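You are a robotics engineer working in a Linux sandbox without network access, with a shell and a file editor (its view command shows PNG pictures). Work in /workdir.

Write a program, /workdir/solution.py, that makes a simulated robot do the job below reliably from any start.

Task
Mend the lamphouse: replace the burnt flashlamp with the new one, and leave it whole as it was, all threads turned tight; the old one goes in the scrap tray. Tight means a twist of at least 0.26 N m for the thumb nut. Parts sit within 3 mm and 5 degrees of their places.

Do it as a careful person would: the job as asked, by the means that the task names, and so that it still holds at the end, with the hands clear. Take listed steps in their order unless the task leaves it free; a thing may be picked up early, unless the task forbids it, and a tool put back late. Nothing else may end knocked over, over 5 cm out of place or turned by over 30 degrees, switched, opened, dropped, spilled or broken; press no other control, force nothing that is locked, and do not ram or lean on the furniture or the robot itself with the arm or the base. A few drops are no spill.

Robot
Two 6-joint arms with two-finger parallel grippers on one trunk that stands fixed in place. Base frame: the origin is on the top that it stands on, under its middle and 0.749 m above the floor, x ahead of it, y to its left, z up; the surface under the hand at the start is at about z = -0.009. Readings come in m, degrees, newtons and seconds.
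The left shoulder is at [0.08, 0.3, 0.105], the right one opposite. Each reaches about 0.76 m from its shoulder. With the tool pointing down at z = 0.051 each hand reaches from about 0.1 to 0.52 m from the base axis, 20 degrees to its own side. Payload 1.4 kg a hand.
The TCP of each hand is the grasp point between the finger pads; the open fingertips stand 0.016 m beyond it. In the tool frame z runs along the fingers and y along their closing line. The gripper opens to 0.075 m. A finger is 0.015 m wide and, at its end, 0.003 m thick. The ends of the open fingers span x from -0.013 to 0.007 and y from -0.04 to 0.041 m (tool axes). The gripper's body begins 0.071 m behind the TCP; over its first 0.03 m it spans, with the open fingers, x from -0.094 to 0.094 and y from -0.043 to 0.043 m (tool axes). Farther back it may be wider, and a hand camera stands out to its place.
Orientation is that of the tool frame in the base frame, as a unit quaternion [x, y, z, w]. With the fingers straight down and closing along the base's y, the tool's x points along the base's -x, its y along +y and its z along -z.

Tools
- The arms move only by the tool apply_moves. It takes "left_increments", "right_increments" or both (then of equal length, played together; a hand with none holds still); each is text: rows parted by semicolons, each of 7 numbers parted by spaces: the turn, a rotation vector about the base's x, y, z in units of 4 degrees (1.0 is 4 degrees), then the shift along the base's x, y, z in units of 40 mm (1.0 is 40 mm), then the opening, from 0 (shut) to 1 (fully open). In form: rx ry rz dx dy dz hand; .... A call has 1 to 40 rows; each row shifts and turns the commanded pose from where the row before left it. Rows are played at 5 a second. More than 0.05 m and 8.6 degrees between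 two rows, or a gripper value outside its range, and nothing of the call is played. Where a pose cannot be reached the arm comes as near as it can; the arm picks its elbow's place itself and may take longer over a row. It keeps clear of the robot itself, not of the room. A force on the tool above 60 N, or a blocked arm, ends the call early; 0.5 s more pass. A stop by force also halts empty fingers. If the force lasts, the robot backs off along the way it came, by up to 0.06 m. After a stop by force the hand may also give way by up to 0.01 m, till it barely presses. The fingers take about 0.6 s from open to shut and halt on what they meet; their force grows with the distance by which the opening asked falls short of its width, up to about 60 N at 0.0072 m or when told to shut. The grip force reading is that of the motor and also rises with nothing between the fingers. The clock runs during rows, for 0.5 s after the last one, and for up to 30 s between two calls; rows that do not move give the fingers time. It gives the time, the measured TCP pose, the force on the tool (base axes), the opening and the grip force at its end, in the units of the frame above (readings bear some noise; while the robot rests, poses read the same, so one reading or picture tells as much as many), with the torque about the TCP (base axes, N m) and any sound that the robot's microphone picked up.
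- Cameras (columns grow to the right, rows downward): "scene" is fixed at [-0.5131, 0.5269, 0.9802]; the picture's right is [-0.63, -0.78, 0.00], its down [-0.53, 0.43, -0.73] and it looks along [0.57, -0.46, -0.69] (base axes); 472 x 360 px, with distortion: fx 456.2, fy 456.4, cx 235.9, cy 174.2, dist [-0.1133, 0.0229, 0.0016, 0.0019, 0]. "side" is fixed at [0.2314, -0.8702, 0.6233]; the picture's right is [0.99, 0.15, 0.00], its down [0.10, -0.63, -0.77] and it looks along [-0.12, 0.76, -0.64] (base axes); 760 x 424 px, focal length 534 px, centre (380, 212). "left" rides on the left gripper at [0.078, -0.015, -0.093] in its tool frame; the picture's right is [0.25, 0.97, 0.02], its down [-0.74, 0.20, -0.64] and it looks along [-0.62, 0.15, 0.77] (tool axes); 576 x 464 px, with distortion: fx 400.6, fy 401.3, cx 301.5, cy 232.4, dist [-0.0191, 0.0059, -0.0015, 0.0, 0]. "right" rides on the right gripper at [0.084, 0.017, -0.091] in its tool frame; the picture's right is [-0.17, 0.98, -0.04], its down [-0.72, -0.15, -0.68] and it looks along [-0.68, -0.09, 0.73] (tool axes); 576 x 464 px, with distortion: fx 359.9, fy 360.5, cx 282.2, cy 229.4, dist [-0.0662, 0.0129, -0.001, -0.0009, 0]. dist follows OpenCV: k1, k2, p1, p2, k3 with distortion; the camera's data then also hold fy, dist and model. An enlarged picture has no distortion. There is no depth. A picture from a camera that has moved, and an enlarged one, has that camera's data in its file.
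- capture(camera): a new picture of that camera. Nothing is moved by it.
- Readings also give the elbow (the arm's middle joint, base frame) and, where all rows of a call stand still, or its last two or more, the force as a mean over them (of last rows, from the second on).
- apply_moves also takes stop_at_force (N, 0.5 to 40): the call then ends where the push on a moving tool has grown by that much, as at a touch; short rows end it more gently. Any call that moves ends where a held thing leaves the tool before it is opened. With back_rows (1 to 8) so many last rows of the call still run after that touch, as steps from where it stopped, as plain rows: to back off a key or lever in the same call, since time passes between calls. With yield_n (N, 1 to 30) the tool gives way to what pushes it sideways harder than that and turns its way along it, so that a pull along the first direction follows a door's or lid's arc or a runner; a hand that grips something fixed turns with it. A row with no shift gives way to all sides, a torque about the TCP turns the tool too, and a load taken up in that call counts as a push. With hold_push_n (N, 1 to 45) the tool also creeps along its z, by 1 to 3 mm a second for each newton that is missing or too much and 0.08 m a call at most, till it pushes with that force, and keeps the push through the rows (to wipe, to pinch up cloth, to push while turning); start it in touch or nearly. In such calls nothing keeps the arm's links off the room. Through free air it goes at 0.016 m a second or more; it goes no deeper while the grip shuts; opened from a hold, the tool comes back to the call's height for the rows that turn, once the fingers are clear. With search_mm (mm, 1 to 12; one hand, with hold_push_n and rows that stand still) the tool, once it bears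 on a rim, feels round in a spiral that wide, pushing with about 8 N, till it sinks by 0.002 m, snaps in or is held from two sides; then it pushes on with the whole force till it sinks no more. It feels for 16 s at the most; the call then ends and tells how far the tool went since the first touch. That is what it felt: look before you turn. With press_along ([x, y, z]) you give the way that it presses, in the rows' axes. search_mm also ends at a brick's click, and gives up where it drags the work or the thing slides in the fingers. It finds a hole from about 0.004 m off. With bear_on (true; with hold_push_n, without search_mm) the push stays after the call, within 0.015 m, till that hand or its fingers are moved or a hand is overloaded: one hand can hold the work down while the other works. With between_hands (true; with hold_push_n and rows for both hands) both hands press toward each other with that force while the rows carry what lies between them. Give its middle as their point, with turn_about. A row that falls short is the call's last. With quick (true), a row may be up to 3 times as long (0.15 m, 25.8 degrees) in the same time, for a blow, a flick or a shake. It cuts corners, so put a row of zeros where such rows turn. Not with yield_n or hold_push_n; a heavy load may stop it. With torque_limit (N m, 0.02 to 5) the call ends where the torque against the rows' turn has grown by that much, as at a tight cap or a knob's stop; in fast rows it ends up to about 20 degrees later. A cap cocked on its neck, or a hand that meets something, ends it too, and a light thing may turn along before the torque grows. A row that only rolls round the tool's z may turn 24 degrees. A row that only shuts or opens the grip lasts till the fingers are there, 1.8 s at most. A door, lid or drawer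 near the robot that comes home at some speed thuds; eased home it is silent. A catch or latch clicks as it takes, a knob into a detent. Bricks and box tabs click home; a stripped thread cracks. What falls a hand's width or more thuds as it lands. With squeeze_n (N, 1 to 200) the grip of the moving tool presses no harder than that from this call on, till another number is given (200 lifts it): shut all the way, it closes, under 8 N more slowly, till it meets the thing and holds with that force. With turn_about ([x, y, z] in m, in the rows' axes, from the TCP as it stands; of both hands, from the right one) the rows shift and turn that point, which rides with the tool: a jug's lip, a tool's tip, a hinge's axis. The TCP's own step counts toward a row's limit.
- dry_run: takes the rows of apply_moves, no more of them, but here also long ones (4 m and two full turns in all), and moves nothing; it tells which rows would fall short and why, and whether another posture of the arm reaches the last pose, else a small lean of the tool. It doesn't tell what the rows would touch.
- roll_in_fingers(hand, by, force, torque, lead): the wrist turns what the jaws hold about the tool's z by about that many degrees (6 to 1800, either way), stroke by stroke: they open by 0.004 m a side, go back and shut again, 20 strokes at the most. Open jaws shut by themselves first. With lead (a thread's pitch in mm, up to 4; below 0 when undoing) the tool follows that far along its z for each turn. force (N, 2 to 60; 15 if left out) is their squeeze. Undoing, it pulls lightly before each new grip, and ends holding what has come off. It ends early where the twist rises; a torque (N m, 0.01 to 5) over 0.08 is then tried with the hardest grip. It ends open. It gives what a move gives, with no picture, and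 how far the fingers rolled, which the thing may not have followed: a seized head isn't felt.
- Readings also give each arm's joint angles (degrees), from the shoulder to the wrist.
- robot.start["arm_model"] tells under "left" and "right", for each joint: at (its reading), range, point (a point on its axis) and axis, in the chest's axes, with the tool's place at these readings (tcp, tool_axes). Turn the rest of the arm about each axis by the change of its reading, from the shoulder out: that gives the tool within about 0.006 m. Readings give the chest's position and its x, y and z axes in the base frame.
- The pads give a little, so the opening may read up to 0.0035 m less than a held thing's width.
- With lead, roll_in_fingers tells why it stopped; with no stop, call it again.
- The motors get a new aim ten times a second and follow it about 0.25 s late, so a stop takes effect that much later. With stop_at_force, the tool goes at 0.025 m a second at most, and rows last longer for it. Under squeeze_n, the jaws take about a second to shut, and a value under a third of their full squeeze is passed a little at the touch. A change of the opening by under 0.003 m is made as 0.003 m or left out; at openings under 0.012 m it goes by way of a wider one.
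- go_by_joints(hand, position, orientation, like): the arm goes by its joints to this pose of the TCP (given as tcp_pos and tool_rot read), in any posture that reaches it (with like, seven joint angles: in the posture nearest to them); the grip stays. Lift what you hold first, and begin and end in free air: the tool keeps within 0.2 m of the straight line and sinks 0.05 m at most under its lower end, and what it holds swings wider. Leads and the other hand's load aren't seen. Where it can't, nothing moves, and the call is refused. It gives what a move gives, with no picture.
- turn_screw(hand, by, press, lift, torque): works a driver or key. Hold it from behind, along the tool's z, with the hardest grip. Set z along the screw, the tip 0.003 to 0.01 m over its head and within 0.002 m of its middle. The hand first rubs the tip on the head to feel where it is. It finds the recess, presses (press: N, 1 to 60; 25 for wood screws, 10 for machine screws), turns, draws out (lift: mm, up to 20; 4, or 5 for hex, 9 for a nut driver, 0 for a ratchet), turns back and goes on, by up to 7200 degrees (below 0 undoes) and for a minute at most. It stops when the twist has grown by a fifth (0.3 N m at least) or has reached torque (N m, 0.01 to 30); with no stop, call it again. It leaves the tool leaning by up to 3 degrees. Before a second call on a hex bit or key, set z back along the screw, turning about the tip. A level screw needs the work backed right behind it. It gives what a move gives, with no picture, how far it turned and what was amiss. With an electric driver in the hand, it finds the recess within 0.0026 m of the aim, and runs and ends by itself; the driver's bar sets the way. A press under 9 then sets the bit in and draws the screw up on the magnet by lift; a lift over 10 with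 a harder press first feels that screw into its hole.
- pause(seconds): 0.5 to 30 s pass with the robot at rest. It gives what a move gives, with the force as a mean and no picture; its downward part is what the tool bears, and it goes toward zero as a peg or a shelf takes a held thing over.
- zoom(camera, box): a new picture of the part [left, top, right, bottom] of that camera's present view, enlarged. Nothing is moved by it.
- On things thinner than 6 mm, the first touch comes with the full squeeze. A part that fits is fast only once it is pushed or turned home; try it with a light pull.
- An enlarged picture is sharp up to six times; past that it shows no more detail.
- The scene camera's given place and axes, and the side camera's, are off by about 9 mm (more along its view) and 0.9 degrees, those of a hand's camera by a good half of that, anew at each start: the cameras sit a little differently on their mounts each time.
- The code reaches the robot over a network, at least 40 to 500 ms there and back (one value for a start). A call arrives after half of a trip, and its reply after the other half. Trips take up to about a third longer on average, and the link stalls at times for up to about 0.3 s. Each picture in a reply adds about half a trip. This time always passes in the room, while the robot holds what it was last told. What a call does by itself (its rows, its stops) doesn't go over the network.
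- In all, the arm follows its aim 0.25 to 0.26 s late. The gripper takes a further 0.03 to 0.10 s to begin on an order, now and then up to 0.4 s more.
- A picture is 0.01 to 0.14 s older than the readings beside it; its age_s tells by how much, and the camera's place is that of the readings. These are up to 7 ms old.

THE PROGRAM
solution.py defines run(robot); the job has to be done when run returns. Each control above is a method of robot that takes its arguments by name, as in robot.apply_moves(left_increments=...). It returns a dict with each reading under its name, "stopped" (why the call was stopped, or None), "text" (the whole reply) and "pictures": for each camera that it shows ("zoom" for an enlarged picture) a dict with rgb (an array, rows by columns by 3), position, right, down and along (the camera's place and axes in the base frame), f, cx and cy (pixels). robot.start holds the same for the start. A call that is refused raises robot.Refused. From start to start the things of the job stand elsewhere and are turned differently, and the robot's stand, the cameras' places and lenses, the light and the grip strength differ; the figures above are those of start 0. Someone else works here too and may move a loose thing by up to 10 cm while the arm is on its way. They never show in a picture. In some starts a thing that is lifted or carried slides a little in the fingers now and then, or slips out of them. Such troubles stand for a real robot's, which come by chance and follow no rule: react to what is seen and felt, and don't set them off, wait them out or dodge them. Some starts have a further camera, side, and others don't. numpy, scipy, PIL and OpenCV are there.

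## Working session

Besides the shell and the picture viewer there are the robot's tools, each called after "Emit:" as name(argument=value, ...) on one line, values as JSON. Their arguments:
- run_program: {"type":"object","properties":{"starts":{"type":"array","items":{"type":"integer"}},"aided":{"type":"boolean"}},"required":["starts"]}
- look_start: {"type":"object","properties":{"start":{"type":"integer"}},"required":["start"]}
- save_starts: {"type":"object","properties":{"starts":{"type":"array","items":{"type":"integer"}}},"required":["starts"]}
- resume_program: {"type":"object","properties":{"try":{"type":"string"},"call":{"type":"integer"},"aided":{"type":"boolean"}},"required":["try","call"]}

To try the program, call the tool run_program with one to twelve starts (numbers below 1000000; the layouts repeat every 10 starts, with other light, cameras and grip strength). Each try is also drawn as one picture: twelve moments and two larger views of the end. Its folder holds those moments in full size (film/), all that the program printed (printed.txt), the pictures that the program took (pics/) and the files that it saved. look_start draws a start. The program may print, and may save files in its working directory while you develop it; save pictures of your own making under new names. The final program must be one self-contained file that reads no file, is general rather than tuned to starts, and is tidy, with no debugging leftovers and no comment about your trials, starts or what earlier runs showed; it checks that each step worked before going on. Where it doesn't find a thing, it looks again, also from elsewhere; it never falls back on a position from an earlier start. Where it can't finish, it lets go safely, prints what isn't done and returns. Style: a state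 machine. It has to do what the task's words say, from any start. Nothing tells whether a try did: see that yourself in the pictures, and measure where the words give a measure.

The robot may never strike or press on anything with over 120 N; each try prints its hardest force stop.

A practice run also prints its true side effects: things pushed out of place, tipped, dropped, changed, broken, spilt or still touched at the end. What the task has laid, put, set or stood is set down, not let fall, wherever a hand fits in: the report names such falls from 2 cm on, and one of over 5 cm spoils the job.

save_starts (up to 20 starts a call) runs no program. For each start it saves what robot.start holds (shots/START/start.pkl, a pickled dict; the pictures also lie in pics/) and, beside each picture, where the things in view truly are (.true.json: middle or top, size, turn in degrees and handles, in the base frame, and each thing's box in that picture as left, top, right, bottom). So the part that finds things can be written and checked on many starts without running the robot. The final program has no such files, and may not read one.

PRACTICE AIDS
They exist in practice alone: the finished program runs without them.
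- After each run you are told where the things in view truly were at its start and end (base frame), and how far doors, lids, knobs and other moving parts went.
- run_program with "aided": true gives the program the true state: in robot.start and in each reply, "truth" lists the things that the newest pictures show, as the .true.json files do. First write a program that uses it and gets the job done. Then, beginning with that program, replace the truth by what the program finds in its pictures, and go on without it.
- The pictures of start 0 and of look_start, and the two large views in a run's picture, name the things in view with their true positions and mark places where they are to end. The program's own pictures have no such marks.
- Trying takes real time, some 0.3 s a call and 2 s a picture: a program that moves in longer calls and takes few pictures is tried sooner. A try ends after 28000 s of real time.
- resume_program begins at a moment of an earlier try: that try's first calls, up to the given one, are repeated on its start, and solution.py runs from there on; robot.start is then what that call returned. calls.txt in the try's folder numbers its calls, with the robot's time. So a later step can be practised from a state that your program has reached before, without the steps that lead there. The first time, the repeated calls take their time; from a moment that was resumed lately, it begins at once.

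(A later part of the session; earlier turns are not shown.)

```bash
cd /workdir && cat src/25_shapes.py src/55_view.py; cat dev/hooks.py dev/build.py dev/ed.py
```

```text
# Measures of the lamphouse at scale 1, in metres. A part's frame lies under its middle, with x along
# its length; a lamp's frame lies on its axis.
STUD_X = 0.085
STUD_TOP = 0.0813
LAMP_Z = 0.048
HOOD_Z = 0.034
PLATE_Z = 0.062
NUT_Z = 0.070
CRADLE_Z = 0.020
TRAY_Z = 0.011
PITCH = 0.001
THREAD = 0.0055


def pockets(solid, x, y, z, stuff):
    """Adds the two pockets that take a lamp's caps."""
    for end in (-1, 1):
        solid.box((end * x[0], end * x[2]), (-y[1], y[1]), z[:2], stuff, 0.5, foot=1)
        solid.box((end * x[1], end * x[2]), (-y[1], y[1]), z[1:], stuff, 0.5)
        for side in (-1, 1):
            solid.box((end * x[0], end * x[1]), (side * y[0], side * y[1]), z[1:], stuff, 0.5)
    return solid


def body_shape():
    body = Solid().box((-115, 115), (-44.8, 44.8), (0.5, 11.5), DARK, foot=0.3)
    body.box((-100, 100), (-26, 26), (11.5, 34), PLAIN)
    for end in (-1, 1):
        body.rod((end * 85, 0, 34), (end * 85, 0, 80.3), 3, PLAIN, 0.6, rims=(0, 0))
        body.ring((end * 85, 0, 81.3), EZ, 2, PLAIN, hole=True)
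        body.rod((end * 70, 26, 20.2), (end * 70, 41.4, 20.2), 4.25, GOLD, rims=(0, 1))
        body.line((-40, end * 6.1, 34), (40, end * 6.1, 34), EZ, EZ, PLAIN, 0.5)
        body.line((end * 39.7, -26, 34), (end * 39.7, 26, 34), EZ, EZ, PLAIN, 0.5)
    return pockets(body, (45.25, 60.95, 63.9), (6.65, 9.3), (34, 42.5, 49), GOLD)


def cradle_shape():
    cradle = Solid().box((-70, 70), (-23.9, 23.9), (0.5, 4.8), BLUE, foot=0.3)
    return pockets(cradle, (46.1, 62.1, 66), (7.05, 10.9), (4.8, 14, 20), BLUE)


def lamp_shape():
    lamp = Solid().rod((-42, 0, 0), (42, 0, 0), 5, PLAIN, 0.6, rims=(0, 0))
    for end in (-1, 1):
        lamp.rod((end * 43, 0, 0), (end * 59.2, 0, 0), 6, PLAIN)
    return lamp


def hood_shape():
    return Solid().box((-71, 71), (-16.85, 16.85), (0, 27.8), GOLD, foot=0.3)


def plate_shape():
    plate = Solid().box((-100, 100), (-21.9, 21.9), (0.3, 8), ORANGE, foot=0.7)
    for y in (-13.5, -4.5, 4.5, 13.5):
        plate.box((-45, 45), (y - 1.35, y + 1.35), (8, 18), ORANGE, 0.4)
    for x in (-85, 85):
        plate.ring((x, 0, 8), EZ, 3.9, PLAIN, hole=True)
    return plate


def nut_shape():
    nut = Solid().rod((0, 0, 5.9), (0, 0, 16), 13.7, DARK).rod((0, 0, 0), (0, 0, 5.9), 7, DARK, 0.3, rims=(1, 0))
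    return nut.ring((0, 0, 16.3), EZ, 3.1, DARK, hole=True)


def tray_shape():
    tray = Solid().box((-87, 87), (-47.5, 47.5), (0, 3), RED, 0)
    for side in (-1, 1):
        tray.box((side * 83, side * 87), (-47.5, 47.5), (0, 27), RED, 0)
        tray.box((-87, 87), (side * 43.5, side * 47.5), (0, 27), RED, 0)
        for z, face, weight in ((27, EZ, 0.6), (1, -EZ, 0.2)):
            tray.line((-78, side * 47.5, z), (78, side * 47.5, z), face, side * EY, RED, weight)
            tray.line((side * 87, -39, z), (side * 87, 39, z), face, side * EX, RED, weight)
    return tray


# The leaflet is an A3 sheet on a stand. LEAFLET_INK tells how dark its print is, in squares of 15 mm.
LEAFLET_LEAN = 28 * DEG
LEAFLET_INK = """
    ..11212..1222121221.........
    .222322112221222221.........
    .2...1231.....3....214...12.
    .1...122...1..2...1122...11.
    ............................
    .........1.....131....542...
    .142....1221...2454...24651.
    .465431134321.23323..23333..
    ...2563...2331..23331.23423.
    .........................2..
    11....1...........111....1..
    23...481.........122312222..
    11...11..52.................
    ..1......57752....111111111.
    ..2.....24667753.1767777767.
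    .14433.167655663.1776666677.
    .34333...147754441766777677.
    ..13432.....2575..233333333.
    .....1...........1..........
    ............................
"""


def on_leaflet(across, up):
    return np.stack(np.broadcast_arrays(across, up * np.sin(LEAFLET_LEAN) - 96.5, up * np.cos(LEAFLET_LEAN) + 1), -1)


def leaflet_shape():
    face = np.array([0, -np.cos(LEAFLET_LEAN), np.sin(LEAFLET_LEAN)])
    leaflet = Solid().hull([corner for x in (-210, 210)
                            for corner in (on_leaflet(x, 0), on_leaflet(x, 297), (x, 96.5, 0))], PLAIN)
    for left, right, low, high in ((-210, 210, 0, 297), (-201, 201, 7, 267), (-101.5, 52, 7, 138), (58, 195.5, 38, 92)):
        corners = on_leaflet(np.array([left, right, right, left]), np.array([low, low, high, high]))
        for k in range(4):
            leaflet.line(corners[k - 1], corners[k], face, face, PLAIN, 0.3)
    return leaflet


def stand_shape():
    """The robot's own mast and the feet of its arms, in the base frame."""
    stand = Solid().rod((0, 0, -10), (0, 0, 50), 55, HAND, 0).rod((0, 0, 50), (0, 0, 110), 45, HAND, 0)
    stand.hull([(x + back, y, z) for x in (-24, 24) for y in (-24, 24) for back, z in ((0, 90), (-170, 600))], HAND)
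    for y in (-300, 300):
        stand.box((22, 98), (y - 102, y + 102), (-10, 26), HAND, 0).rod((60, y, 26), (60, y, 140), 42, HAND, 0)
    return stand


def finger_shape(gap):
    """Both fingers and the rail above them, in the tool's frame."""
    sections = [(16, 7.4, -2.5, -0.83, 1.65, 0), (14, 7.7, -5.8, -0.83, 2.08, 0),
                (-11, 8.5, -27.3, -0.2, 6.32, 0.44), (-51.2, 9.6, -64.3, 2.92, 22.94, 1.43)]
    fingers, half = Solid(), gap / 2 / MM
    for side in (-1, 1):
        end, tip, waist, root = [[(front, side * (half + inner), z), (front - bevel, side * (half + outer), z),
                                  (back, side * (half + outer), z), (back, side * (half + inner), z)]
                                 for z, front, back, inner, outer, bevel in sections]
        fingers.taper(end, tip, HAND, end=1).taper(tip, waist, HAND).taper(waist, root, HAND, 0.5)
        fingers.box((-105, 10.6), (side * half, side * (half + 24)), (-61, -51), HAND, 0)
    return fingers.box((-95, 9), (-45, 45), (-80, -55), HAND, 0)


def hand_balls(gap, camera_y):
    """Rows of centre and radius of balls that cover a hand, in the tool's frame."""
    half = gap / 2 / MM
    finger = [(3, 1, 17, 3.2), (-7, 1, 15, 3.2), (3, 1, 6, 5), (-10, 1, 6, 5), (3, 3, -8, 6), (-10, 3, -8, 6),
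              (-22, 3, -8, 6), (0, 7, -28, 10), (-20, 7, -28, 10), (-38, 7, -28, 10),
              (-2, 12, -56, 17), (-32, 12, -56, 17), (-62, 12, -56, 17), (-93, 12, -58, 17)]
    balls = [(x, side * (half + y), z, radius) for side in (-1, 1) for x, y, z, radius in finger]
    balls += [(x, y, -80, 28) for x in (-75, -42, -10) for y in (-22, 22)]
    balls += [(-44, 0, -120, 40), (-44, 0, -160, 40), (35, camera_y / MM / 2, -115, 20), (88, camera_y / MM, -102, 24)]
    return np.array(balls) * MM


# ----------------------------------------------------------------------------- seeking things in a picture

CELL = 0.004
CHART = np.stack(np.meshgrid(np.arange(-0.1, 0.55, CELL), np.arange(-0.65, 0.65, CELL), 0, indexing="ij"), -1)[:, :, 0]


def peaks(score, least, size, count=3):
    """The indices of the highest summits."""
    at = np.argwhere((score == ndimage.maximum_filter(score, size)) & (score > least))
    return at[np.argsort(-score[tuple(at.T)])[:count]]


class View:
    """A picture, read as a chart of the table."""

    def __init__(self, room, camera, points=None):
        self.room, self.camera, self.picture = room, camera, camera.shoot(points)

    def chart(self, height, skip=()):
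        """The colours at this height over the table, and where nothing known but skip hides them."""
        T = self.camera.pose()
        points = apply(self.room.belief.pose(), CHART + height * EZ)
        local = apply(inv(T), points)
        pixels = self.picture.project(local)
        shown = self.picture.shows(pixels) & (local[..., 2] > 0.03)
        rays, distance = unit(local[shown]), norm(local[shown])
        screens = [(thing.solid, inv(T) @ thing.placed()) for thing in self.room.screens(skip)]
        clear = first_hit(screens, rays)[0] > distance + 0.03
        for arm in [arm for arm in self.room.arms if arm is not self.camera.arm]:
            for centre in apply(inv(T), np.vstack([arm.limb(arm.q, link, 8) for link in (1, 2)])):
                along = np.clip(rays @ centre, 0, distance)
                clear &= centre @ centre - along * (2 * rays @ centre - along) > 0.045 ** 2
        shown[shown] = clear
        return self.picture.colours(pixels), shown

    def bare(self):
        """Where the chart shows the bare table."""
        rgb, shown = self.chart(0)
        shown &= self.room.among_things()
        if shown.sum() < 500:
            return np.zeros_like(shown)
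        tone = np.log((rgb + 5) / (np.percentile(rgb[shown], 60, axis=0) + 5))
        rough = ndimage.morphological_gradient(tone.mean(-1), 3)
        return shown & (np.ptp(tone, axis=-1) < 0.2) & (np.abs(tone.mean(-1) + 0.15) < 0.5) & (rough < 0.3)

    def guesses(self, thing):
        """Scores and poses on the table where the picture shows something like the thing's mark."""
        if thing.mark is None:
            return self.leaflet_guesses()
        stuff, length, width, height = thing.mark
        rgb, shown = self.chart(height * MM, self.room.pile(thing))
        like = looks_like(rgb, stuff) * shown
        if stuff in (PLAIN, DARK):
            around = cv2.medianBlur(np.clip(rgb, 0, 255).astype(np.uint8), 15).astype(float)
            like *= ramp(norm(rgb - around) / (norm(around) + 10), 0.06, 0.2 if stuff == PLAIN else 0.5)
        yaws = np.arange(-180, 0, 6) * DEG
        patch = np.moveaxis(np.mgrid[-30:31, -30:31, 0:1], 0, -1)[:, :, 0] * CELL / MM
        score = []
        for yaw in yaws:
            beyond = (np.abs(patch @ rot(EZ * yaw))[..., :2] - np.array([length, width]) * thing.scale() / 2).max(-1)
            inside, ring = ramp(beyond, 2, -2), (beyond > 7) & (beyond < 18)
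            score.append((cv2.filter2D(like, -1, 1.4 * inside - ring) - cv2.filter2D(0.4 * shown, -1, inside))
                         / inside.sum())
        best, lift = np.max(score, 0), max(-thing.solid.bounds()[0][2], 0) * EZ
        return [(best[i, j], flat(CHART[i, j] + lift, yaws[np.array(score)[:, i, j].argmax()]))
                for i, j in peaks(best, 0.12, 9)]

    def leaflet_guesses(self):
        """Scores and poses on the table where the picture shows something like the leaflet's print."""
        back = inv(self.camera.pose()) @ self.room.belief.pose()
        square = 0.015 * self.picture.focal[0] / norm(apply(back, (0.35, 0, 0.1)))
        grey = self.picture.rgb.min(2) + 10
        ink = 1 - grey / cv2.morphologyEx(grey, cv2.MORPH_CLOSE, np.ones((int(4.5 * square),) * 2))
        if self.camera.arm:
            ink[self.room.blind_spots(self.camera.arm)] = 0.1
        ink = cv2.GaussianBlur(ink, (0, 0), 0.35 * square)
        printed = np.float32([[int(digit) for digit in row] for row in LEAFLET_INK.replace(".", "0").split()])
        printed = cv2.resize(printed, None, fx=2, fy=2)
        across, yaws, ranges = np.arange(-700, 700, 7.5), np.arange(-134, -45, 4) * DEG, np.arange(0.2, 0.52, 0.012)
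        strip = on_leaflet(across, np.arange(296, 0, -7.5)[:, None]) * MM
        score = np.zeros((len(yaws), len(ranges), len(across) - printed.shape[1] + 1))
        for i, j in np.ndindex(score.shape[:2]):
            T = back @ spin(EZ, yaws[i]) @ pose(EY * ranges[j])
            if inv(T)[1, 3] < 0:
                pixels = self.picture.project(apply(T, strip)).astype(np.float32)
                seen = cv2.remap(ink, pixels, None, cv2.INTER_LINEAR, borderValue=0.1)
                score[i, j] = cv2.matchTemplate(seen, printed, cv2.TM_CCOEFF_NORMED)[0]
        return [(score[i, j, k], spin(EZ, yaws[i]) @ pose(((across[k] + 206) * MM, ranges[j], 0)))
                for i, j, k in peaks(score, 0.35, 5)]


# ---- dev hooks
import pickle as _pk, time as _tm, os as _os, zlib as _zl, base64 as _b64, traceback as _tb, functools as _ft
np.set_printoptions(precision=1,suppress=True,linewidth=200)
LOG=[]; DBG=open(_os.environ.get('DBG','dbg.txt'),'w'); NCALL=[0]; T0=_tm.time(); SIM=[0]; DEPTH=[0]; JOB=[None]; BLOB=None; STOP=None; OVERLAY=[None]
def dbg(*a):
    print(f'[{NCALL[0]} {SIM[0]:.0f}s]'+' '*DEPTH[0],*a,file=DBG,flush=True)
def _slim(r):
    r=dict(r); r.pop('text',None)
    if r.get('pictures'): r['pictures']={c:{k:v for k,v in d.items() if k!='rgb'} for c,d in r['pictures'].items()}
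    return r
class Rec:
    def __init__(s,robot):
        s.r=robot; s.start=robot.start; s.Refused=robot.Refused; s.last=dict(robot.start); LOG.append(('start',{},_slim(robot.start)))
    def __getattr__(s,name):
        if name.startswith('__'): raise AttributeError(name)
        def f(**kw):
            try: r=getattr(s.r,name)(**kw)
            except s.Refused as e:
                NCALL[0]+=1; dbg('REFUSED',name,e); LOG.append((name,kw,{'refused':str(e)})); raise
            NCALL[0]+=1; LOG.append((name,kw,_slim(r))); s.last.update(r); SIM[0]=r.get('time_s',SIM[0])
            odd={k:v for k,v in r.items() if not k.startswith(('left_','right_','chest','truth','text','pictures','time_s','taken')) and v and 'joints allow' not in k}
            if odd and not (name=='dry_run' and not any('short' in k for k in odd)): dbg('!',name,str(odd)[:230])
            return r
        return f
def dump(): _pk.dump(LOG,open('log.pkl','wb')); dbg('real s',int(_tm.time()-T0),'cpu',int(_tm.process_time()))
def truth(robot,name): return [t for t in robot.last.get('truth',[]) if t['name']==name]
def _name(a):
    if isinstance(a,Arm): return a.side[0].upper()
    if isinstance(a,Thing): return a.name.replace(' ','_')
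    if isinstance(a,Belief): return 'table'
    if isinstance(a,(bool,np.bool_)): return str(a)
    if isinstance(a,(float,int,np.floating)): return '%.4g'%a
    return ''
def _trace(cls,*names,after=None):
    for n in names:
        raw=cls.__dict__[n]; fn=raw.__func__ if isinstance(raw,staticmethod) else raw
        def w(*a,_fn=fn,_n=n,**k):
            if not after: dbg(_n,*[x for x in map(_name,a) if x])
            DEPTH[0]+=1
            try: r=_fn(*a,**k)
            except Trouble as e:
                if not getattr(e,'told',0): dbg('TROUBLE',e); e.told=1
                raise
            finally: DEPTH[0]-=1
            if after: dbg(_n,*[x for x in map(_name,a) if x],'->',_name(r),after(r,*a,**k))
            return r
        setattr(cls,n,staticmethod(w) if isinstance(raw,staticmethod) else w)
_mm=lambda d:np.round(d/spread(1,1),1)
_match=Belief.match
def _m(self,picture,camera,things,screens,within):
    m=_match(self,picture,camera,things,screens,within)
    tag=' '.join(f'{t.name.split()[-1][-5:]}={m.share(t):.2f}/{m.count(t)[1].sum():.0f}' for t in things if m.count(t)[1].sum()>0)
    d=np.zeros(6) if m.x is None else offset(inv(things[0].pose())@camera.pose()@pose((0,0,.13)),inv(things[0].pose(m.x))@camera.pose(m.x)@pose((0,0,.13)))/spread(1,1)
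    dbg(f'~fit {camera.name} {m.share():.2f} z={m.surprise:.1f} d={np.linalg.norm(d[:3]):.1f}mm/{np.linalg.norm(d[3:]):.1f} |',tag)
    if OVERLAY[0]: OVERLAY[0](picture,m,tag)
    elif m.x is not None and not _os.environ.get('DBG'):
        d=picture.__dict__.setdefault('fits',{}); key=things[0].name
        if key not in d or m.merit()>d[key][0]+3:
            d[key]=(m.merit(),[(o.pixels,o.support()) for o in m.lines if o.count],tag); im=np.clip(picture.rgb,0,255).astype(np.uint8)
            for _,ls,_ in d.values():
                for px,su in ls:
                    for p,v in zip(px,su): cv2.circle(im,tuple(int(round(x*8)) for x in p),6,(0,255,0) if v>0.2 else (255,0,255),-1,cv2.LINE_AA,3)
            cv2.putText(im,f'{NCALL[0]} '+' '.join(v[2] for v in d.values()),(3,12),0,0.38,(255,255,0),1)
            cv2.imwrite(f'o{NCALL[0]:04d}{camera.name[0]}.jpg',im[:,:,::-1],[cv2.IMWRITE_JPEG_QUALITY,85])
    return m
Belief.match=_m
_trace(Eyes,'overview','inspect','acquaint','find','survey','take_vantage')
_trace(Eyes,'spot',after=lambda r,s,v,t,*a:(t.pose()[:3,3]/MM,round(bearing(t.pose()[:,0])/DEG)) if r else '')
_trace(Room,'go','rest')
_trace(Hands,'approach','refind','straddle','pick','lay','insert','release','back_off','place','bring','set_aside')
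_trace(Hands,'clasp',after=lambda r,s,a,p:'gap %.1f of %.1f'%(a.gap/MM,p.width*p.scale()/MM))
_trace(Hands,'adopt',after=lambda r,s,a,p,t,h:f'hold {_mm(offset(spin(EX,np.pi),a.hold()))} q {a.q/DEG}')
_trace(Hands,'draw_up',after=lambda r,s,a,*x,**k:'push %.1f'%a.push())
_trace(Hands,'touch_down',after=lambda r,a,t:f'push {a.push():.1f} off {_mm(offset(t,a.pose()))}')
_trace(Hands,'wriggle',after=lambda r,a,*x,**k:f'z {a.pose()[2,3]/MM:.1f}')
_trace(Arm,'settle',after=lambda r,a,t,**k:_mm(offset(t,a.pose())))
_trace(Spanner,'undo','do_up','regrip')
_trace(Spanner,'choose',after=lambda r,s:f'{r[0].side} {r[1]/DEG:.0f}..{r[2]/DEG:.0f}')
_trace(Spanner,'turn',after=lambda r,s,*a,**k:f'{r} angle {s.angle/DEG:.0f} height {s.height()/MM:.2f} twist {s.twist()[0]:.2f} {s.twist()[1]:.2f} gap {s.arm.gap/MM:.1f}')
class _P(_pk.Pickler):
    def persistent_id(s,o):
        if isinstance(o,Rec): return 'robot'
        if isinstance(o,np.ndarray) and o.ndim==3 and o.dtype==np.float32 and o.size>1e5: return 'nothing'
        if isinstance(o,type) and globals().get(o.__name__) is o and o.__module__==Belief.__module__: return o.__name__
def save_state(obj,name):
    with open(name,'wb') as f: _P(f).dump(obj)
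def load_state(robot,raw):
    import io
    class U(_pk.Unpickler):
        def persistent_load(s,k): return robot if k=='robot' else None if k=='nothing' else globals()[k]
    return U(io.BytesIO(raw)).load()
TRUE={'lamphouse':'lamphouse body','first thumb nut':'thumb nut','second thumb nut':'thumb nut'}
def compare(job):
    out=[]
    for t in job.room.known([job.room.stand]):
        c=apply(t.placed(),np.mean(t.solid.bounds(),0)); ts=truth(job.robot,TRUE.get(t.name,t.name))
        if ts:
            b=min(ts,key=lambda u:norm(u['centre']-c)); out.append('%s %s'%(t.name.split()[-1][-5:],np.round((c-b['centre'])/MM).astype(int))+(' tilt%d'%b['tilt'] if b['tilt'] and 'flash' not in t.name else ''))
    if out: dbg('ERR',' '.join(out))
class _Stop(BaseException): pass
_step=Job.step
def _s(self):
    if STOP is not None and self.state>=STOP: raise _Stop
    DEPTH[0]=0; compare(self); dbg('=====',self.state,self.STATES[self.state][0],'failures',self.failures,'scale %.3f'%self.room.body.scale())
    if not _os.environ.get('DBG'): save_state(self,f'state{NCALL[0]}.pkl')
    return _step(self)
Job.step=_s
def run(robot):
    robot=Rec(robot)
    try:
        JOB[0]=load_state(robot,_zl.decompress(_b64.b64decode(BLOB))) if BLOB else Job(robot)
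        JOB[0].run()
    except _Stop: pass
    except Exception: dbg(_tb.format_exc()); print(_tb.format_exc()[-700:])
    finally:
        print('sim',SIM[0],'calls',NCALL[0],'real',int(_tm.time()-T0),'cpu',int(_tm.process_time()))
        if not _os.environ.get('DBG'): dump()
import sys,glob,zlib,base64,re,os,shutil
s=''.join(open(f).read() for f in sorted(glob.glob('/workdir/src/*.py')))
for f in sys.argv[1:]:
    if f.endswith('.pkl'): s+='\nBLOB=%r\nNCALL[0]=%s\n'%(base64.b64encode(zlib.compress(open(f,'rb').read())),re.search(r'state(\d+)',f).group(1))
    elif '=' in f: s+='\n'+f+'\n'
    else: s+='\n'+open(f).read()
open('/workdir/solution.py','w').write(s.rstrip()+'\n'); compile(s,'solution.py','exec')
n=max(int(d[:3]) for d in os.listdir('/workdir/runs'))+1
os.makedirs('/workdir/builds',exist_ok=True); shutil.copy('/workdir/solution.py',f'/workdir/builds/{n:03d}.py'); print('built for run',n)
def sub(f,*pairs):
    import glob
    f=glob.glob('/workdir/src/'+f+'*')[0] if '/' not in f else f
    s=open(f).read()
    for a,b in zip(pairs[::2],pairs[1::2]):
        if isinstance(a,tuple):
            assert s.count(a[0])==1,(f,a[0],s.count(a[0])); i=s.index(a[0]); j=s.index(a[1],i+1) if a[1] else len(s); s=s[:i]+b+s[j:]
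        else:
            assert s.count(a)==1,(f,a,s.count(a)); s=s.replace(a,b)
    open(f,'w').write(s)
```

```bash
cd /workdir && cat src/20_solids.py; sed -n 60,173p src/30_vision.py; head -40 src/10_geometry.py; cat dev/t18.py
```

```text
# ----------------------------------------------------------------------------- shapes of things

ROOM, DARK, ORANGE, GOLD, BLUE, RED, PLAIN, HAND = range(8)


class Solid:
    """Convex pieces and points along their edges. Measures are given in millimetres."""

    def __init__(self):
        self.pieces = []
        self.rods = []
        self.corners = np.zeros((0, 3))
        self.edges = np.zeros((0, 16))

    def hull(self, corners, stuff):
        corners = np.array(corners, float) * MM
        planes = np.unique(ConvexHull(corners).equations.round(7), axis=0)
        self.pieces.append((planes, stuff))
        self.corners = np.vstack([self.corners, corners])
        return self

    def edge(self, points, tangent, face_a, face_b, stuff, weight, pitch):
        """Rows of point, tangent, the two faces' normals, stuff, weight, pitch and edge number."""
        rows = np.zeros((len(points), 16))
        rows[:, 0:3], rows[:, 3:6], rows[:, 6:9], rows[:, 9:12] = points * MM, tangent, face_a, face_b
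        rows[:, 12:] = stuff, weight, pitch * MM, len(self.edges)
        if weight:
            self.edges = np.vstack([self.edges, rows])

    def line(self, a, b, face_a, face_b, stuff, weight=1.0):
        a, b = np.array(a, float), np.array(b, float)
        length = norm(b - a)
        at = np.arange(0.6, length - 0.5, 0.7)[:, None]
        self.edge(a + at * unit(b - a), unit(b - a), face_a, face_b, stuff, weight, 0.7)

    def box(self, x, y, z, stuff, weight=1.0, foot=0.0):
        """A box between the given limits; foot weighs its four lowest edges."""
        span = np.sort(np.array([x, y, z], float))
        for along in range(3):
            i, j = [k for k in range(3) if k != along]
            for si in (0, 1):
                for sj in (0, 1):
                    ends = np.zeros((2, 3))
                    ends[:, along], ends[:, i], ends[:, j] = span[along], span[i, si], span[j, sj]
                    self.line(*ends, np.eye(3)[i] * (2 * si - 1), np.eye(3)[j] * (2 * sj - 1), stuff,
                              weight * (foot if j == 2 and not sj else 1))
        return self.hull([(a, b, c) for a in x for b in y for c in z], stuff)

    def taper(self, low, high, stuff, weight=1.0, end=0.0):
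        """The piece between two four-cornered sections; end weighs the edges of the first one."""
        low, high = np.array(low, float), np.array(high, float)
        middle = (low + high).mean(0) / 2
        sides = unit(np.cross(np.roll(high, -1, 0) - low, high - np.roll(low, -1, 0)))
        sides *= np.sign(((low - middle) * sides).sum(1))[:, None]
        cap = unit(np.cross(low[2] - low[0], low[3] - low[1]))
        cap *= np.sign((low[0] - middle) @ cap)
        for k in range(4):
            self.line(low[k], high[k], sides[k - 1], sides[k], stuff, weight)
            self.line(low[k - 1], low[k], sides[k - 1], cap, stuff, weight * end)
        return self.hull(np.vstack([low, high]), stuff)

    @staticmethod
    def spokes(axis, count):
        angle = np.arange(count)[:, None] * 2 * np.pi / count
        first = np.roll(axis, 1)
        return np.cos(angle) * first + np.sin(angle) * np.cross(axis, first)

    def ring(self, centre, axis, radius, stuff, weight=1.0, hole=False):
        out = self.spokes(axis, int(2 * np.pi * radius / 0.5))
        self.edge(np.add(centre, radius * out), np.cross(axis, out), axis, axis if hole else out,
                  stuff, weight, 0.5)
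        return self

    def rod(self, a, b, radius, stuff, weight=1.0, rims=(1.0, 1.0)):
        a, b = np.array(a, float), np.array(b, float)
        axis = unit(b - a)
        self.ring(a, -axis, radius, stuff, weight * rims[0])
        self.ring(b, axis, radius, stuff, weight * rims[1])
        self.rods.append((a * MM, b * MM, radius * MM, stuff, weight))
        out = radius * self.spokes(axis, 16)
        return self.hull(np.vstack([a + out, b + out]), stuff)

    def edges_from(self, eye):
        """All edge rows, with the outlines that the rods have for an eye at this place."""
        found = [self.edges]
        for a, b, radius, stuff, weight in self.rods:
            axis = unit(b - a)
            across = (eye - a) - axis * ((eye - a) @ axis)
            cos = radius / max(norm(across), 1e-9)
            if cos >= 1 or not weight:
                continue
            at = np.arange(0.6 * MM, norm(b - a) - 0.5 * MM, 0.5 * MM)[:, None]
            for side in (-1, 1):
                out = cos * unit(across) + side * np.sqrt(1 - cos ** 2) * np.cross(axis, unit(across))
                lean = 0.05 * unit(across - radius * out)
                rows = np.zeros((len(at), 16))
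                rows[:, 0:3], rows[:, 3:6] = a + at * axis + radius * out, axis
                rows[:, 6:9], rows[:, 9:12] = out + lean, out - lean
                rows[:, 12:] = stuff, weight, 0.5 * MM, len(self.edges) + len(found)
                found.append(rows)
        return np.vstack(found)

    def bounds(self):
        return self.corners.min(0), self.corners.max(0)

    def frame(self, step=0.015):
        """Points around the lower and the upper rim of the bounding box."""
        low, high = self.bounds()
        x, y = [np.linspace(low[k], high[k], int((high[k] - low[k]) / step) + 2) for k in (0, 1)]
        z = low[2], high[2]
        return np.hstack([combinations(x, y[[0, -1]], z), combinations(x[[0, -1]], y[1:-1], z)]).T

    def hit(self, eye, rays):
        """How far each ray from the eye goes till it meets this solid, and the stuff it meets."""
        nearest, met = np.full(len(rays), np.inf), np.full(len(rays), ROOM)
        walls = (np.array(self.bounds())[:, None] - eye) / (rays + 1e-12)
        near = np.flatnonzero(walls.min(0).max(1, initial=0) < walls.max(0).min(1))
        for planes, stuff in self.pieces if len(near) else ():
            slope = rays[near] @ planes[:, :3].T + 1e-12
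            reach = -(planes[:, :3] @ eye + planes[:, 3]) / slope
            enter = np.where(slope < 0, reach, 0).max(1, initial=0)
            first = (enter < np.where(slope > 0, reach, np.inf).min(1)) & (enter < nearest[near])
            nearest[near[first]], met[near[first]] = enter[first], stuff
        return nearest, met

    def distance(self, points):
        """At least how far points are from this solid; below zero inside it."""
        low, high = self.bounds()
        distance = norm(np.maximum(np.maximum(low - points, points - high), 0))
        near = distance < 0.09
        if near.any():
            close = points[near].T
            least = np.min([(planes[:, :3] @ close + planes[:, 3:]).max(0) for planes, _ in self.pieces], 0)
            distance[near] = np.where(distance[near] > 0, np.maximum(least, distance[near]), least)
        return distance




def first_hit(placed, rays):
    """Depth and stuff along rays, among pairs of a solid and its map into the camera's frame."""
    nearest, met = np.full(len(rays), np.inf), np.full(len(rays), ROOM)
    for solid, T in placed:
        back = np.linalg.inv(T)
        depth, stuff = solid.hit(back[:3, 3], rays @ back[:3, :3].T)
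        met = np.where(depth < nearest, stuff, met)
        nearest = np.minimum(depth, nearest)
    return nearest, met


class Outline:
    """The edge points of one solid that should show in a picture, and the picture's edges near them."""

    STEP = 5.0
    CHOICES = 5

    def __init__(self, picture, solid, T, placed):
        eye = np.linalg.inv(T)[:3, 3]
        rows = solid.edges_from(eye)
        to_eye = unit(eye - rows[:, :3])
        facing = np.stack([(to_eye * rows[:, 6:9]).sum(1), (to_eye * rows[:, 9:12]).sum(1)], 1)
        points = apply(T, rows[:, :3])
        pixels = picture.project(points)
        run = picture.project(points + rows[:, 3:6] @ T[:3, :3].T * rows[:, 14:15]) - pixels
        keep = (facing.max(1) > 0) & (points[:, 2] > 0.02) & picture.shows(pixels)
        way = np.cumsum(norm(run) * keep) // self.STEP
        keep &= np.diff(way, prepend=0) > 0
        rows, points, pixels, run, facing = rows[keep], points[keep], pixels[keep], run[keep], facing[keep]
        self.count = len(rows)
        if not self.count:
            return
        normal = unit(run[:, ::-1] * (1, -1))
        outward = picture.project(points + (rows[:, 6:9] + rows[:, 9:12]) @ T[:3, :3].T * 1e-4) - pixels
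        normal *= np.where((normal * outward).sum(1) < 0, -1, 1)[:, None]
        depth, behind = first_hit(placed, picture.rays(pixels + normal))
        distance = norm(points)
        stuff = rows[:, 12].astype(int)
        keep = depth > distance * (1 - 2.5 / picture.focal[0]) - 0.5 * MM
        keep &= ~(np.isin(stuff, (DARK, HAND)) & (behind == HAND))
        behind = np.where(facing.min(1) > 0, stuff, behind)
        keep &= (stuff != RED) | (behind != RED)
        self.count = int(keep.sum())
        if not self.count:
            return
        self.picture, self.local, self.points = picture, rows[keep, :3], points[keep]
        self.pixels, self.normal, self.stuff, self.edge = pixels[keep], normal[keep], stuff[keep], rows[keep, 15]
        self.behind, self.lengthwise = behind[keep], np.abs(rows[keep, 3]) > 0.7
        _, edge, members = np.unique(self.edge, return_inverse=True, return_counts=True)
        self.weight = rows[keep, 13] * np.where(self.behind == self.stuff, 0.4, 1.0) / (1 + members[edge] / 15)
        self.stuff[(facing[keep].max(1) < 0.35) & np.isin(self.stuff, (GOLD, ORANGE, BLUE, RED))] = PLAIN
        self.blur = np.hypot(0.7, 0.15 * MM * picture.focal[0] / np.median(distance))

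    def search(self, reach):
        """The strongest fitting changes of colour along each point's normal."""
        reach = int(np.ceil(reach))
        steps = np.arange(-reach - 3, reach + 4)[None, :, None]
        line = self.pixels[:, None] + steps * self.normal[:, None]
        tangent = self.normal[:, None, ::-1] * (1, -1)
        rgb = np.mean([self.picture.colours(line + k * tangent) for k in (-2, -1, 0, 1, 2)], 0)
        slope = norm(rgb[:, 3:-1] - rgb[:, 1:-3])
        inner, outer = rgb[:, :-4], rgb[:, 4:]
        strength = slope / (slope + 4 + 0.04 * (inner + outer).mean(2))
        for stuff in np.unique(self.stuff):
            own = self.stuff == stuff
            strength[own] *= 0.05 + 0.95 * looks_like(inner[own], stuff)
        for stuff in (ORANGE, BLUE, DARK):
            beyond = self.behind == stuff
            strength[beyond] *= 0.3 + 0.7 * looks_like(outer[beyond], stuff)
        for stuff in (ORANGE, BLUE, GOLD, RED):
            ends = (self.stuff == stuff) & (self.behind != stuff)
            strength[ends] *= 1 - 0.7 * looks_like(outer[ends], stuff)
        dark = np.isin(self.stuff, (DARK, HAND)) & (self.behind == ROOM)
        strength[dark] *= np.where(outer[dark].sum(2) > inner[dark].sum(2), 1, 0.15)
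        before, here, after = slope[:, :-2], slope[:, 1:-1], slope[:, 2:]
        strength = strength[:, 1:-1] * ((here > before) & (here >= after)) * ramp(here, 2, 6)
        place = np.arange(-reach, reach + 1) + 0.5 * (after - before) / np.maximum(2 * here - before - after, 1e-6)
        best = np.argsort(-strength, 1)[:, :self.CHOICES]
        self.strength = np.take_along_axis(strength, best, 1)
        self.place = np.clip(np.take_along_axis(place, best, 1), -reach - 1, reach + 1)

    def slopes(self, changes):
        """How the points move along their normals with each change (3 x 4 x n) of the solid's map."""
        lens = np.stack([((self.picture.project(self.points + 1e-5 * axis) - self.pixels) * self.normal).sum(1)
                         for axis in np.eye(3)], 1) / 1e-5
        local = np.column_stack([self.local, np.ones(self.count)])
        return (lens[:, :, None] * local[:, None]).reshape(-1, 12) @ changes.reshape(12, -1)

    def support(self):
        """From 0 to 1 for each point, whether an edge lies where it is expected."""
        self.search(3 * self.blur)
        return ramp((self.strength * np.exp(-0.5 * (self.place / self.blur) ** 2)).max(1), 0.1, 0.3)


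def align(slopes, place, strength, weight, prior_mean, starts, widths):
    """Finds the step that puts most points on edges; its prior is the unit normal law.

    Returns the step, and the trust that each point earns."""
    steps = np.array(starts, float)
    eye = np.eye(slopes.shape[1])
    for width in widths:
        miss = place - (steps @ slopes.T)[:, :, None]
        pull = strength * np.exp(-0.5 * np.minimum((miss / width) ** 2, 60))
        total = pull.sum(2) + 1e-12
        target = (pull * place).sum(2) / total
        trust = weight * total / (total + 0.08)
        weighted = slopes.T * (trust / width ** 2)[:, None]
        steps = np.linalg.solve(weighted @ slopes + eye, weighted @ target[:, :, None] + prior_mean[:, None])[:, :, 0]
    best = np.argmax((weight * np.log(pull.max(2) + 0.08)).sum(1) - 0.5 * ((steps - prior_mean) ** 2).sum(1))
    return steps[best], trust[best]


import cv2
import numpy as np
from scipy import ndimage
from scipy.sparse.csgraph import dijkstra
from scipy.spatial import ConvexHull
from scipy.spatial.distance import cdist
from scipy.spatial.transform import Rotation

MM = 0.001
DEG = np.pi / 180
TURN = 2 * np.pi
EX, EY, EZ = np.eye(3)


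class Trouble(Exception):
    """A step did not work out."""


# ----------------------------------------------------------------------------- rigid motions
# Poses are 4 x 4 matrices. These functions also take stacks of their arguments.

def rot(v):
    v = np.asarray(v, float)
    return Rotation.from_rotvec(v.reshape(-1, 3)).as_matrix().reshape(v.shape + (3,))


def rotvec(R):
    w = np.stack([R[..., 2, 1] - R[..., 1, 2], R[..., 0, 2] - R[..., 2, 0], R[..., 1, 0] - R[..., 0, 1]], -1)
    return unit(w) * np.arctan2(norm(w), R[..., 0, 0] + R[..., 1, 1] + R[..., 2, 2] - 1)[..., None]


def pose(p=(0, 0, 0), R=np.eye(3)):
    T = np.zeros(np.broadcast_shapes(np.shape(p)[:-1], R.shape[:-2]) + (4, 4))
    T[..., :3, :3], T[..., :3, 3], T[..., 3, 3] = R, p, 1
    return T


def inv(T):
    R = T[..., :3, :3].swapaxes(-1, -2)
    return pose(-(R @ T[..., :3, 3:])[..., 0], R)
from dims import *
D=data(); N='new flashlamp'
def make(p,key):
    g=type('P',(),p)
    lamp = Solid().rod((-42, 0, 0), (42, 0, 0), g.rt, PLAIN, 0.6, rims=(0, 0))
    for end in (-1, 1):
        lamp.rod((end * g.x1, 0, 0), (end * g.x2, 0, 0), g.rc, PLAIN)
        lamp.ring((end*g.x3,0,0),end*EX,g.re,PLAIN)
    return lamp
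V=[]
for run in sorted({v['run'] for v in D}):
    R=[v for v in D if v['run']==run]; i=next(i for i,v in enumerate(R) if v['held']==N); p=R[i-1]; h=R[i]
    s=np.cbrt(np.linalg.det(p['T'][N])); S=np.diag([s,s,s,1])
    rel=inv(p['hand'])@p['T']['lamp cradle']@pose(CRADLE_Z*EZ)@np.linalg.inv(S); got=inv(h['hand'])@h['T'][N]@np.linalg.inv(S)
    pitch=np.arcsin(rel[2,0]*np.sign(rel[0,0])); x=(inv(p['hand'])@p['T'][N])[0,3]
    hold=pose((got[0,3],0,FINGERTIP-.009*s+.007*abs(pitch)))@spin(EY,-pitch)@spin(EX,np.pi)
    for v in R[i:i+5]:
        w=view(v,N,spread((1.5,.4,.6),(.01,.5,.4))); w['T']=v['hand']@hold@S; w['grp']=run; V.append(w)
par=bundle(V,make,dict(rt=5,rc=6,x1=43,x2=59,x3=60,re=5),{'*':.4,'x3':.01},reaches=(9,7,6,5,4,3,3))
for w in V[::5]: print(w['grp'],(w['d']/spread(1,1)).round(1),[round(np.average(u['o'].support(),weights=u['o'].weight),2).item() for u in V if u['grp']==w['grp']])
def crop(w):
    c=w['pic'].project(apply(w['T'],(.045,0,0))); k=1100/w['pic'].focal[0]; im=draw(w['pic'],[w['o']],k); im=np.pad(im,((250,250),(250,250),(0,0))); c=(c*k+250).astype(int); im=im[c[1]-220:c[1]+200,c[0]-130:c[0]+150].copy(); cv2.putText(im,w['grp'][4:],(3,14),0,.5,(255,255,0)); return im
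sheet([crop(w) for w in V if w['v']['zoom']],6,'/workdir/view/m.png')
pickle.dump({(w['v']['run'],w['v']['n']):w['T'] for w in V},open('/workdir/dev/lamp_ref.pkl','wb'))
```

```bash
cd /workdir && cat dev/g.sh dev/tt.py dev/tr.py; ls runs | tail -16; grep -n "=====" runs/014_start34/dbg.txt
```

```text
#!/bin/bash
# g.sh run from to [regex]
awk -v a=$2 -v b=$3 '{n=substr($1,2)+0} n>=a&&n<=b' /workdir/runs/$1/dbg.txt | grep -E "${4:-.}" | grep -v -E "ERR|\] +(rest|go|acquaint|take_vantage) " | sed -E 's/turn [-0-9.e]+ ->  None//; s/ +/ /g; s/~fit (left|right)/~/; s/ [0-9]+s\]/]/' | cut -c1-${W:-130}
# python3 dev/tt.py run name from to : truth of a thing whenever it changes
import sys,pickle,re,numpy as np
run='/workdir/runs/'+sys.argv[1]; L=pickle.load(open(run+'/log.pkl','rb')); n0=int(re.match(r'\[(\d+)',open(run+'/dbg.txt').read()).group(1)); n0=0 if n0<=5 else n0; seen=[]; st={}
for n,(nm,kw,r) in enumerate(L,n0):
    st.update(r)
    if int(sys.argv[3])<=n<=int(sys.argv[4]):
        ts=[(tuple(int(round(x*1000)) for x in t['centre']),t['yaw'],t['tilt']) for t in r.get('truth',[]) if sys.argv[2] in t['name'] and 'centre' in t]
        new=[t for t in ts if t not in seen[-3:]]
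        if new: print(n,*new,'gaps %.1f %.1f'%(st['left_finger_gap']*1000,st['right_finger_gap']*1000)); seen+=new
# python3 dev/tr.py run... : truth jumps of things that no hand is near, troubles, odd replies
import sys,glob,pickle,re,numpy as np
N=('lamphouse body','lamp cradle','scrap tray','leaflet','new flashlamp','burnt flashlamp','reflector hood','clamp plate','thumb nut')
for run in [r for a in sys.argv[1:] for r in sorted(glob.glob('/workdir/runs/'+a))]:
    L=pickle.load(open(run+'/log.pkl','rb')); D=open(run+'/dbg.txt').read().splitlines(); n0=int(re.match(r'\[(\d+)',D[0]).group(1)); n0=0 if n0<=5 else n0
    ev=[]; last={}; st={}
    for n,(nm,kw,r) in enumerate(L):
        st.update(r)
        hands=[np.array(st[s+'_tcp_pos']) for s in('left','right')]
        for name in N:
            ts=[t for t in r.get('truth',[]) if t['name']==name and t['centre'][0]<.52]
            if name=='thumb nut' and len(ts)<2: ts=[]
            for i,t in enumerate(ts):
                c=np.array(t['centre']); near=min(np.linalg.norm(c-h) for h in hands); k=(name,i)
                if k in last:
                    c0,y0,near0=last[k]; dy=(t['yaw']-y0+180)%360-180; big=name in N[:4]
                    if np.linalg.norm(c-c0)>(.008 if big else .012) or (big and abs(dy)>4):
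                        if big or min(near,near0)>.13: ev.append((n+n0,f'MOVE {name} {c0*1000}->{c*1000} dyaw {dy:.0f} hand {near*1000:.0f}'))
                    else: last[k]=(c0,y0,near); continue
                last[k]=(c,t['yaw'],near)
    s=''
    for l in D:
        m=re.match(r'\[(\d+) (\d+)s\] *(.*)',l)
        if m and '=====' in l: s+=f" {m.group(3).split()[1]}@{m.group(1)}"
        elif m and re.match('TROUBLE|!|REFUSED|Traceback',m.group(3)): ev.append((int(m.group(1)),m.group(3)[:130]))
    print('##',run.split('/')[-1],s)
    for n,e in sorted(ev)[:16]: print('  ',n,e)
011_start5
013_start0
013_start1
013_start5
014_start1
014_start10
014_start15
014_start2
014_start3
014_start34
014_start37
014_start4
014_start6
014_start7
014_start8
014_start9
1:[5 2s] ===== 0 find the things failures 0 scale 1.000
69:[39 54s] ===== 1 undo the first thumb nut failures 0 scale 0.958
157:[117 162s] ===== 2 undo the second thumb nut failures 0 scale 0.951
221:[191 279s] ===== 3 lift off the clamp plate failures 0 scale 0.945
249:[221 315s] ===== 4 lift off the reflector hood failures 0 scale 0.945
276:[253 355s] ===== 5 lay the burnt flashlamp in the scrap tray failures 0 scale 0.945
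332:[294 410s] ===== 6 fit the new flashlamp failures 0 scale 0.948
375:[333 455s] ===== 7 fit the reflector hood failures 0 scale 0.948
414:[378 500s] ===== 8 fit the clamp plate failures 0 scale 0.947
456:[419 547s] ===== 9 do up the first thumb nut failures 0 scale 0.947
621:[576 748s] ===== 9 do up the first thumb nut failures 1 scale 0.948
684:[602 781s] ===== 9 do up the first thumb nut failures 2 scale 0.948
```

```bash
cd /workdir && W=110 dev/g.sh 014_start34 450 580 'angle|TROUBLE|!' | awk '{printf "%s | ", $0; if (NR%2==0) print ""}' | sed 's/angle/a/g; s/height/h/g; s/twist/t/g' | cut -c1-170; python3 dev/tt.py 014_start34 body 440 580; python3 dev/tt.py 014_start34 plate 440 580 | head -20
```

```text
[465] a 0 h 4.86 t 0.08 0.07 gap 24.3 | [472] a 0 h 4.20 t 0.05 0.07 gap 24.1 | 
[478] a 0 h 3.50 t 0.05 0.11 gap 22.8 | [484] a 0 h 2.83 t 0.04 0.01 gap 24.1 | 
[490] a 0 h 2.19 t 0.04 0.05 gap 24.3 | [496] a 0 h 1.52 t 0.01 -0.00 gap 22.9 | 
[502] a 0 h 0.88 t -0.04 -0.03 gap 24.0 | [508] a 151 h 0.70 t 0.04 0.17 gap 24.4 | 
[509] a 131 h 0.64 t 0.08 0.15 gap 24.4 | [510] a 111 h 0.59 t 0.05 0.10 gap 24.4 | 
[511] a 91 h 0.53 t 0.05 0.08 gap 24.4 | [512] a 71 h 0.48 t 0.07 0.09 gap 24.4 | 
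[513] a 51 h 0.42 t 0.06 0.12 gap 24.4 | [514] a 31 h 0.37 t 0.03 0.15 gap 24.4 | 
[515] a 11 h 0.31 t 0.03 0.05 gap 24.4 | [516] a 0 h 0.28 t 0.08 0.06 gap 24.4 | 
[522] a 220 h 0.19 t 0.04 0.11 gap 23.0 | [523] a 200 h 0.13 t 0.04 0.10 gap 23.0 | 
[524] a 180 h 0.08 t 0.06 0.10 gap 23.0 | [525] a 160 h 0.02 t 0.08 0.21 gap 23.0 | 
[526] a 140 h 0.00 t 0.10 0.14 gap 23.0 | [527] a 120 h 0.00 t 0.02 0.13 gap 23.0 | 
[528] a 100 h 0.00 t 0.04 0.14 gap 23.0 | [529] a 80 h 0.00 t 0.06 0.18 gap 23.0 | 
[530] a 60 h 0.00 t 0.07 0.14 gap 23.0 | [531] a 40 h 0.00 t 0.08 0.08 gap 22.9 | 
[532] a 20 h 0.00 t 0.08 0.06 gap 22.9 | [533] a 0 h 0.00 t 0.04 0.11 gap 22.9 | 
[539] a 220 h 0.00 t 0.02 0.17 gap 24.0 | [540] a 200 h 0.00 t 0.00 0.20 gap 24.0 | 
[541] a 180 h 0.00 t 0.08 0.15 gap 24.0 | [542] a 160 h 0.00 t 0.07 0.21 gap 23.9 | 
[543] a 140 h 0.00 t 0.08 0.20 gap 23.9 | [544] a 120 h 0.00 t 0.06 0.19 gap 23.9 | 
[545] a 100 h 0.00 t 0.06 0.17 gap 23.8 | [546] a 80 h 0.00 t 0.06 0.19 gap 22.9 | 
[547] a 60 h 0.00 t 0.05 0.16 gap 22.9 | [548] a 40 h 0.00 t 0.12 0.16 gap 22.8 | 
[549] a 20 h 0.00 t 0.08 0.17 gap 22.8 | [550] a 0 h 0.00 t 0.10 0.19 gap 22.8 | 
[556] a 220 h -0.00 t -0.02 0.12 gap 23.2 | [557] a 200 h 0.00 t 0.07 0.22 gap 22.8 | 
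[558] a 180 h 0.00 t 0.16 0.25 gap 22.8 | [559] a 160 h 0.00 t 0.29 0.35 gap 22.8 | 
[560] a 154 h 0.00 t 0.25 0.37 gap 22.8 | [561] a 148 h 0.00 t 0.22 0.41 gap 22.8 | 
[562] a 142 h 0.00 t 0.28 0.34 gap 22.8 | [563] a 136 h 0.00 t 0.26 0.30 gap 22.8 | 
[564] a 130 h 0.00 t 0.30 0.36 gap 22.8 | [565] a 124 h 0.00 t 0.37 0.38 gap 22.8 | 
[566] a 118 h 0.00 t 0.26 0.33 gap 22.8 | [567] a 112 h 0.00 t 0.24 0.34 gap 22.8 | 
[568] a 106 h 0.00 t 0.24 0.35 gap 22.8 | [569] a 100 h 0.00 t 0.69 0.84 gap 22.9 | 
440 ((217, 112, 35), -97.0, 0) gaps 23.4 24.9
471 ((217, 112, 35), -96.0, 0) gaps 24.3 24.9
483 ((216, 112, 35), -96.0, 0) gaps 24.2 24.9
559 ((203, 113, 35), -105.0, 0) gaps 22.8 24.9
560 ((195, 116, 35), -111.0, 0) gaps 22.8 24.9
561 ((187, 119, 35), -117.0, 0) gaps 22.8 24.9
562 ((179, 124, 35), -123.0, 0) gaps 22.8 24.9
563 ((173, 128, 35), -129.0, 0) gaps 22.8 24.9
564 ((166, 134, 35), -135.0, 0) gaps 22.8 24.9
565 ((160, 140, 35), -141.0, 0) gaps 22.8 24.9
566 ((155, 148, 35), -147.0, 0) gaps 22.8 24.9
567 ((151, 155, 35), -153.0, 0) gaps 22.8 24.9
568 ((147, 163, 35), -159.0, 0) gaps 22.8 24.9
569 ((147, 164, 35), -160.0, 0) gaps 22.9 24.9
440 ((216, 111, 64), -97.0, 0) gaps 23.4 24.9
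471 ((216, 111, 64), -96.0, 0) gaps 24.3 24.9
507 ((215, 111, 64), -96.0, 0) gaps 24.4 24.9
523 ((215, 111, 65), -96.0, 1) gaps 23.0 24.9
525 ((215, 112, 66), -96.0, 2) gaps 23.0 24.9
527 ((215, 112, 67), -96.0, 3) gaps 23.0 24.9
528 ((215, 112, 68), -96.0, 3) gaps 23.0 24.9
529 ((215, 112, 68), -96.0, 4) gaps 23.0 24.9
530 ((215, 112, 69), -96.0, 4) gaps 23.0 24.9
531 ((215, 112, 70), -96.0, 5) gaps 22.9 24.9
532 ((215, 112, 70), -96.0, 6) gaps 22.9 24.9
533 ((215, 113, 71), -96.0, 6) gaps 22.9 24.9
534 ((215, 112, 71), -96.0, 6) gaps 40.9 24.9
539 ((215, 113, 72), -96.0, 7) gaps 24.0 24.9
541 ((215, 113, 73), -96.0, 8) gaps 24.0 24.9
543 ((215, 113, 74), -96.0, 9) gaps 23.9 24.9
544 ((215, 114, 75), -96.0, 9) gaps 23.9 24.9
545 ((215, 114, 75), -96.0, 10) gaps 23.8 24.9
546 ((215, 114, 76), -96.0, 10) gaps 22.9 24.9
547 ((215, 114, 76), -96.0, 11) gaps 22.9 24.9
```

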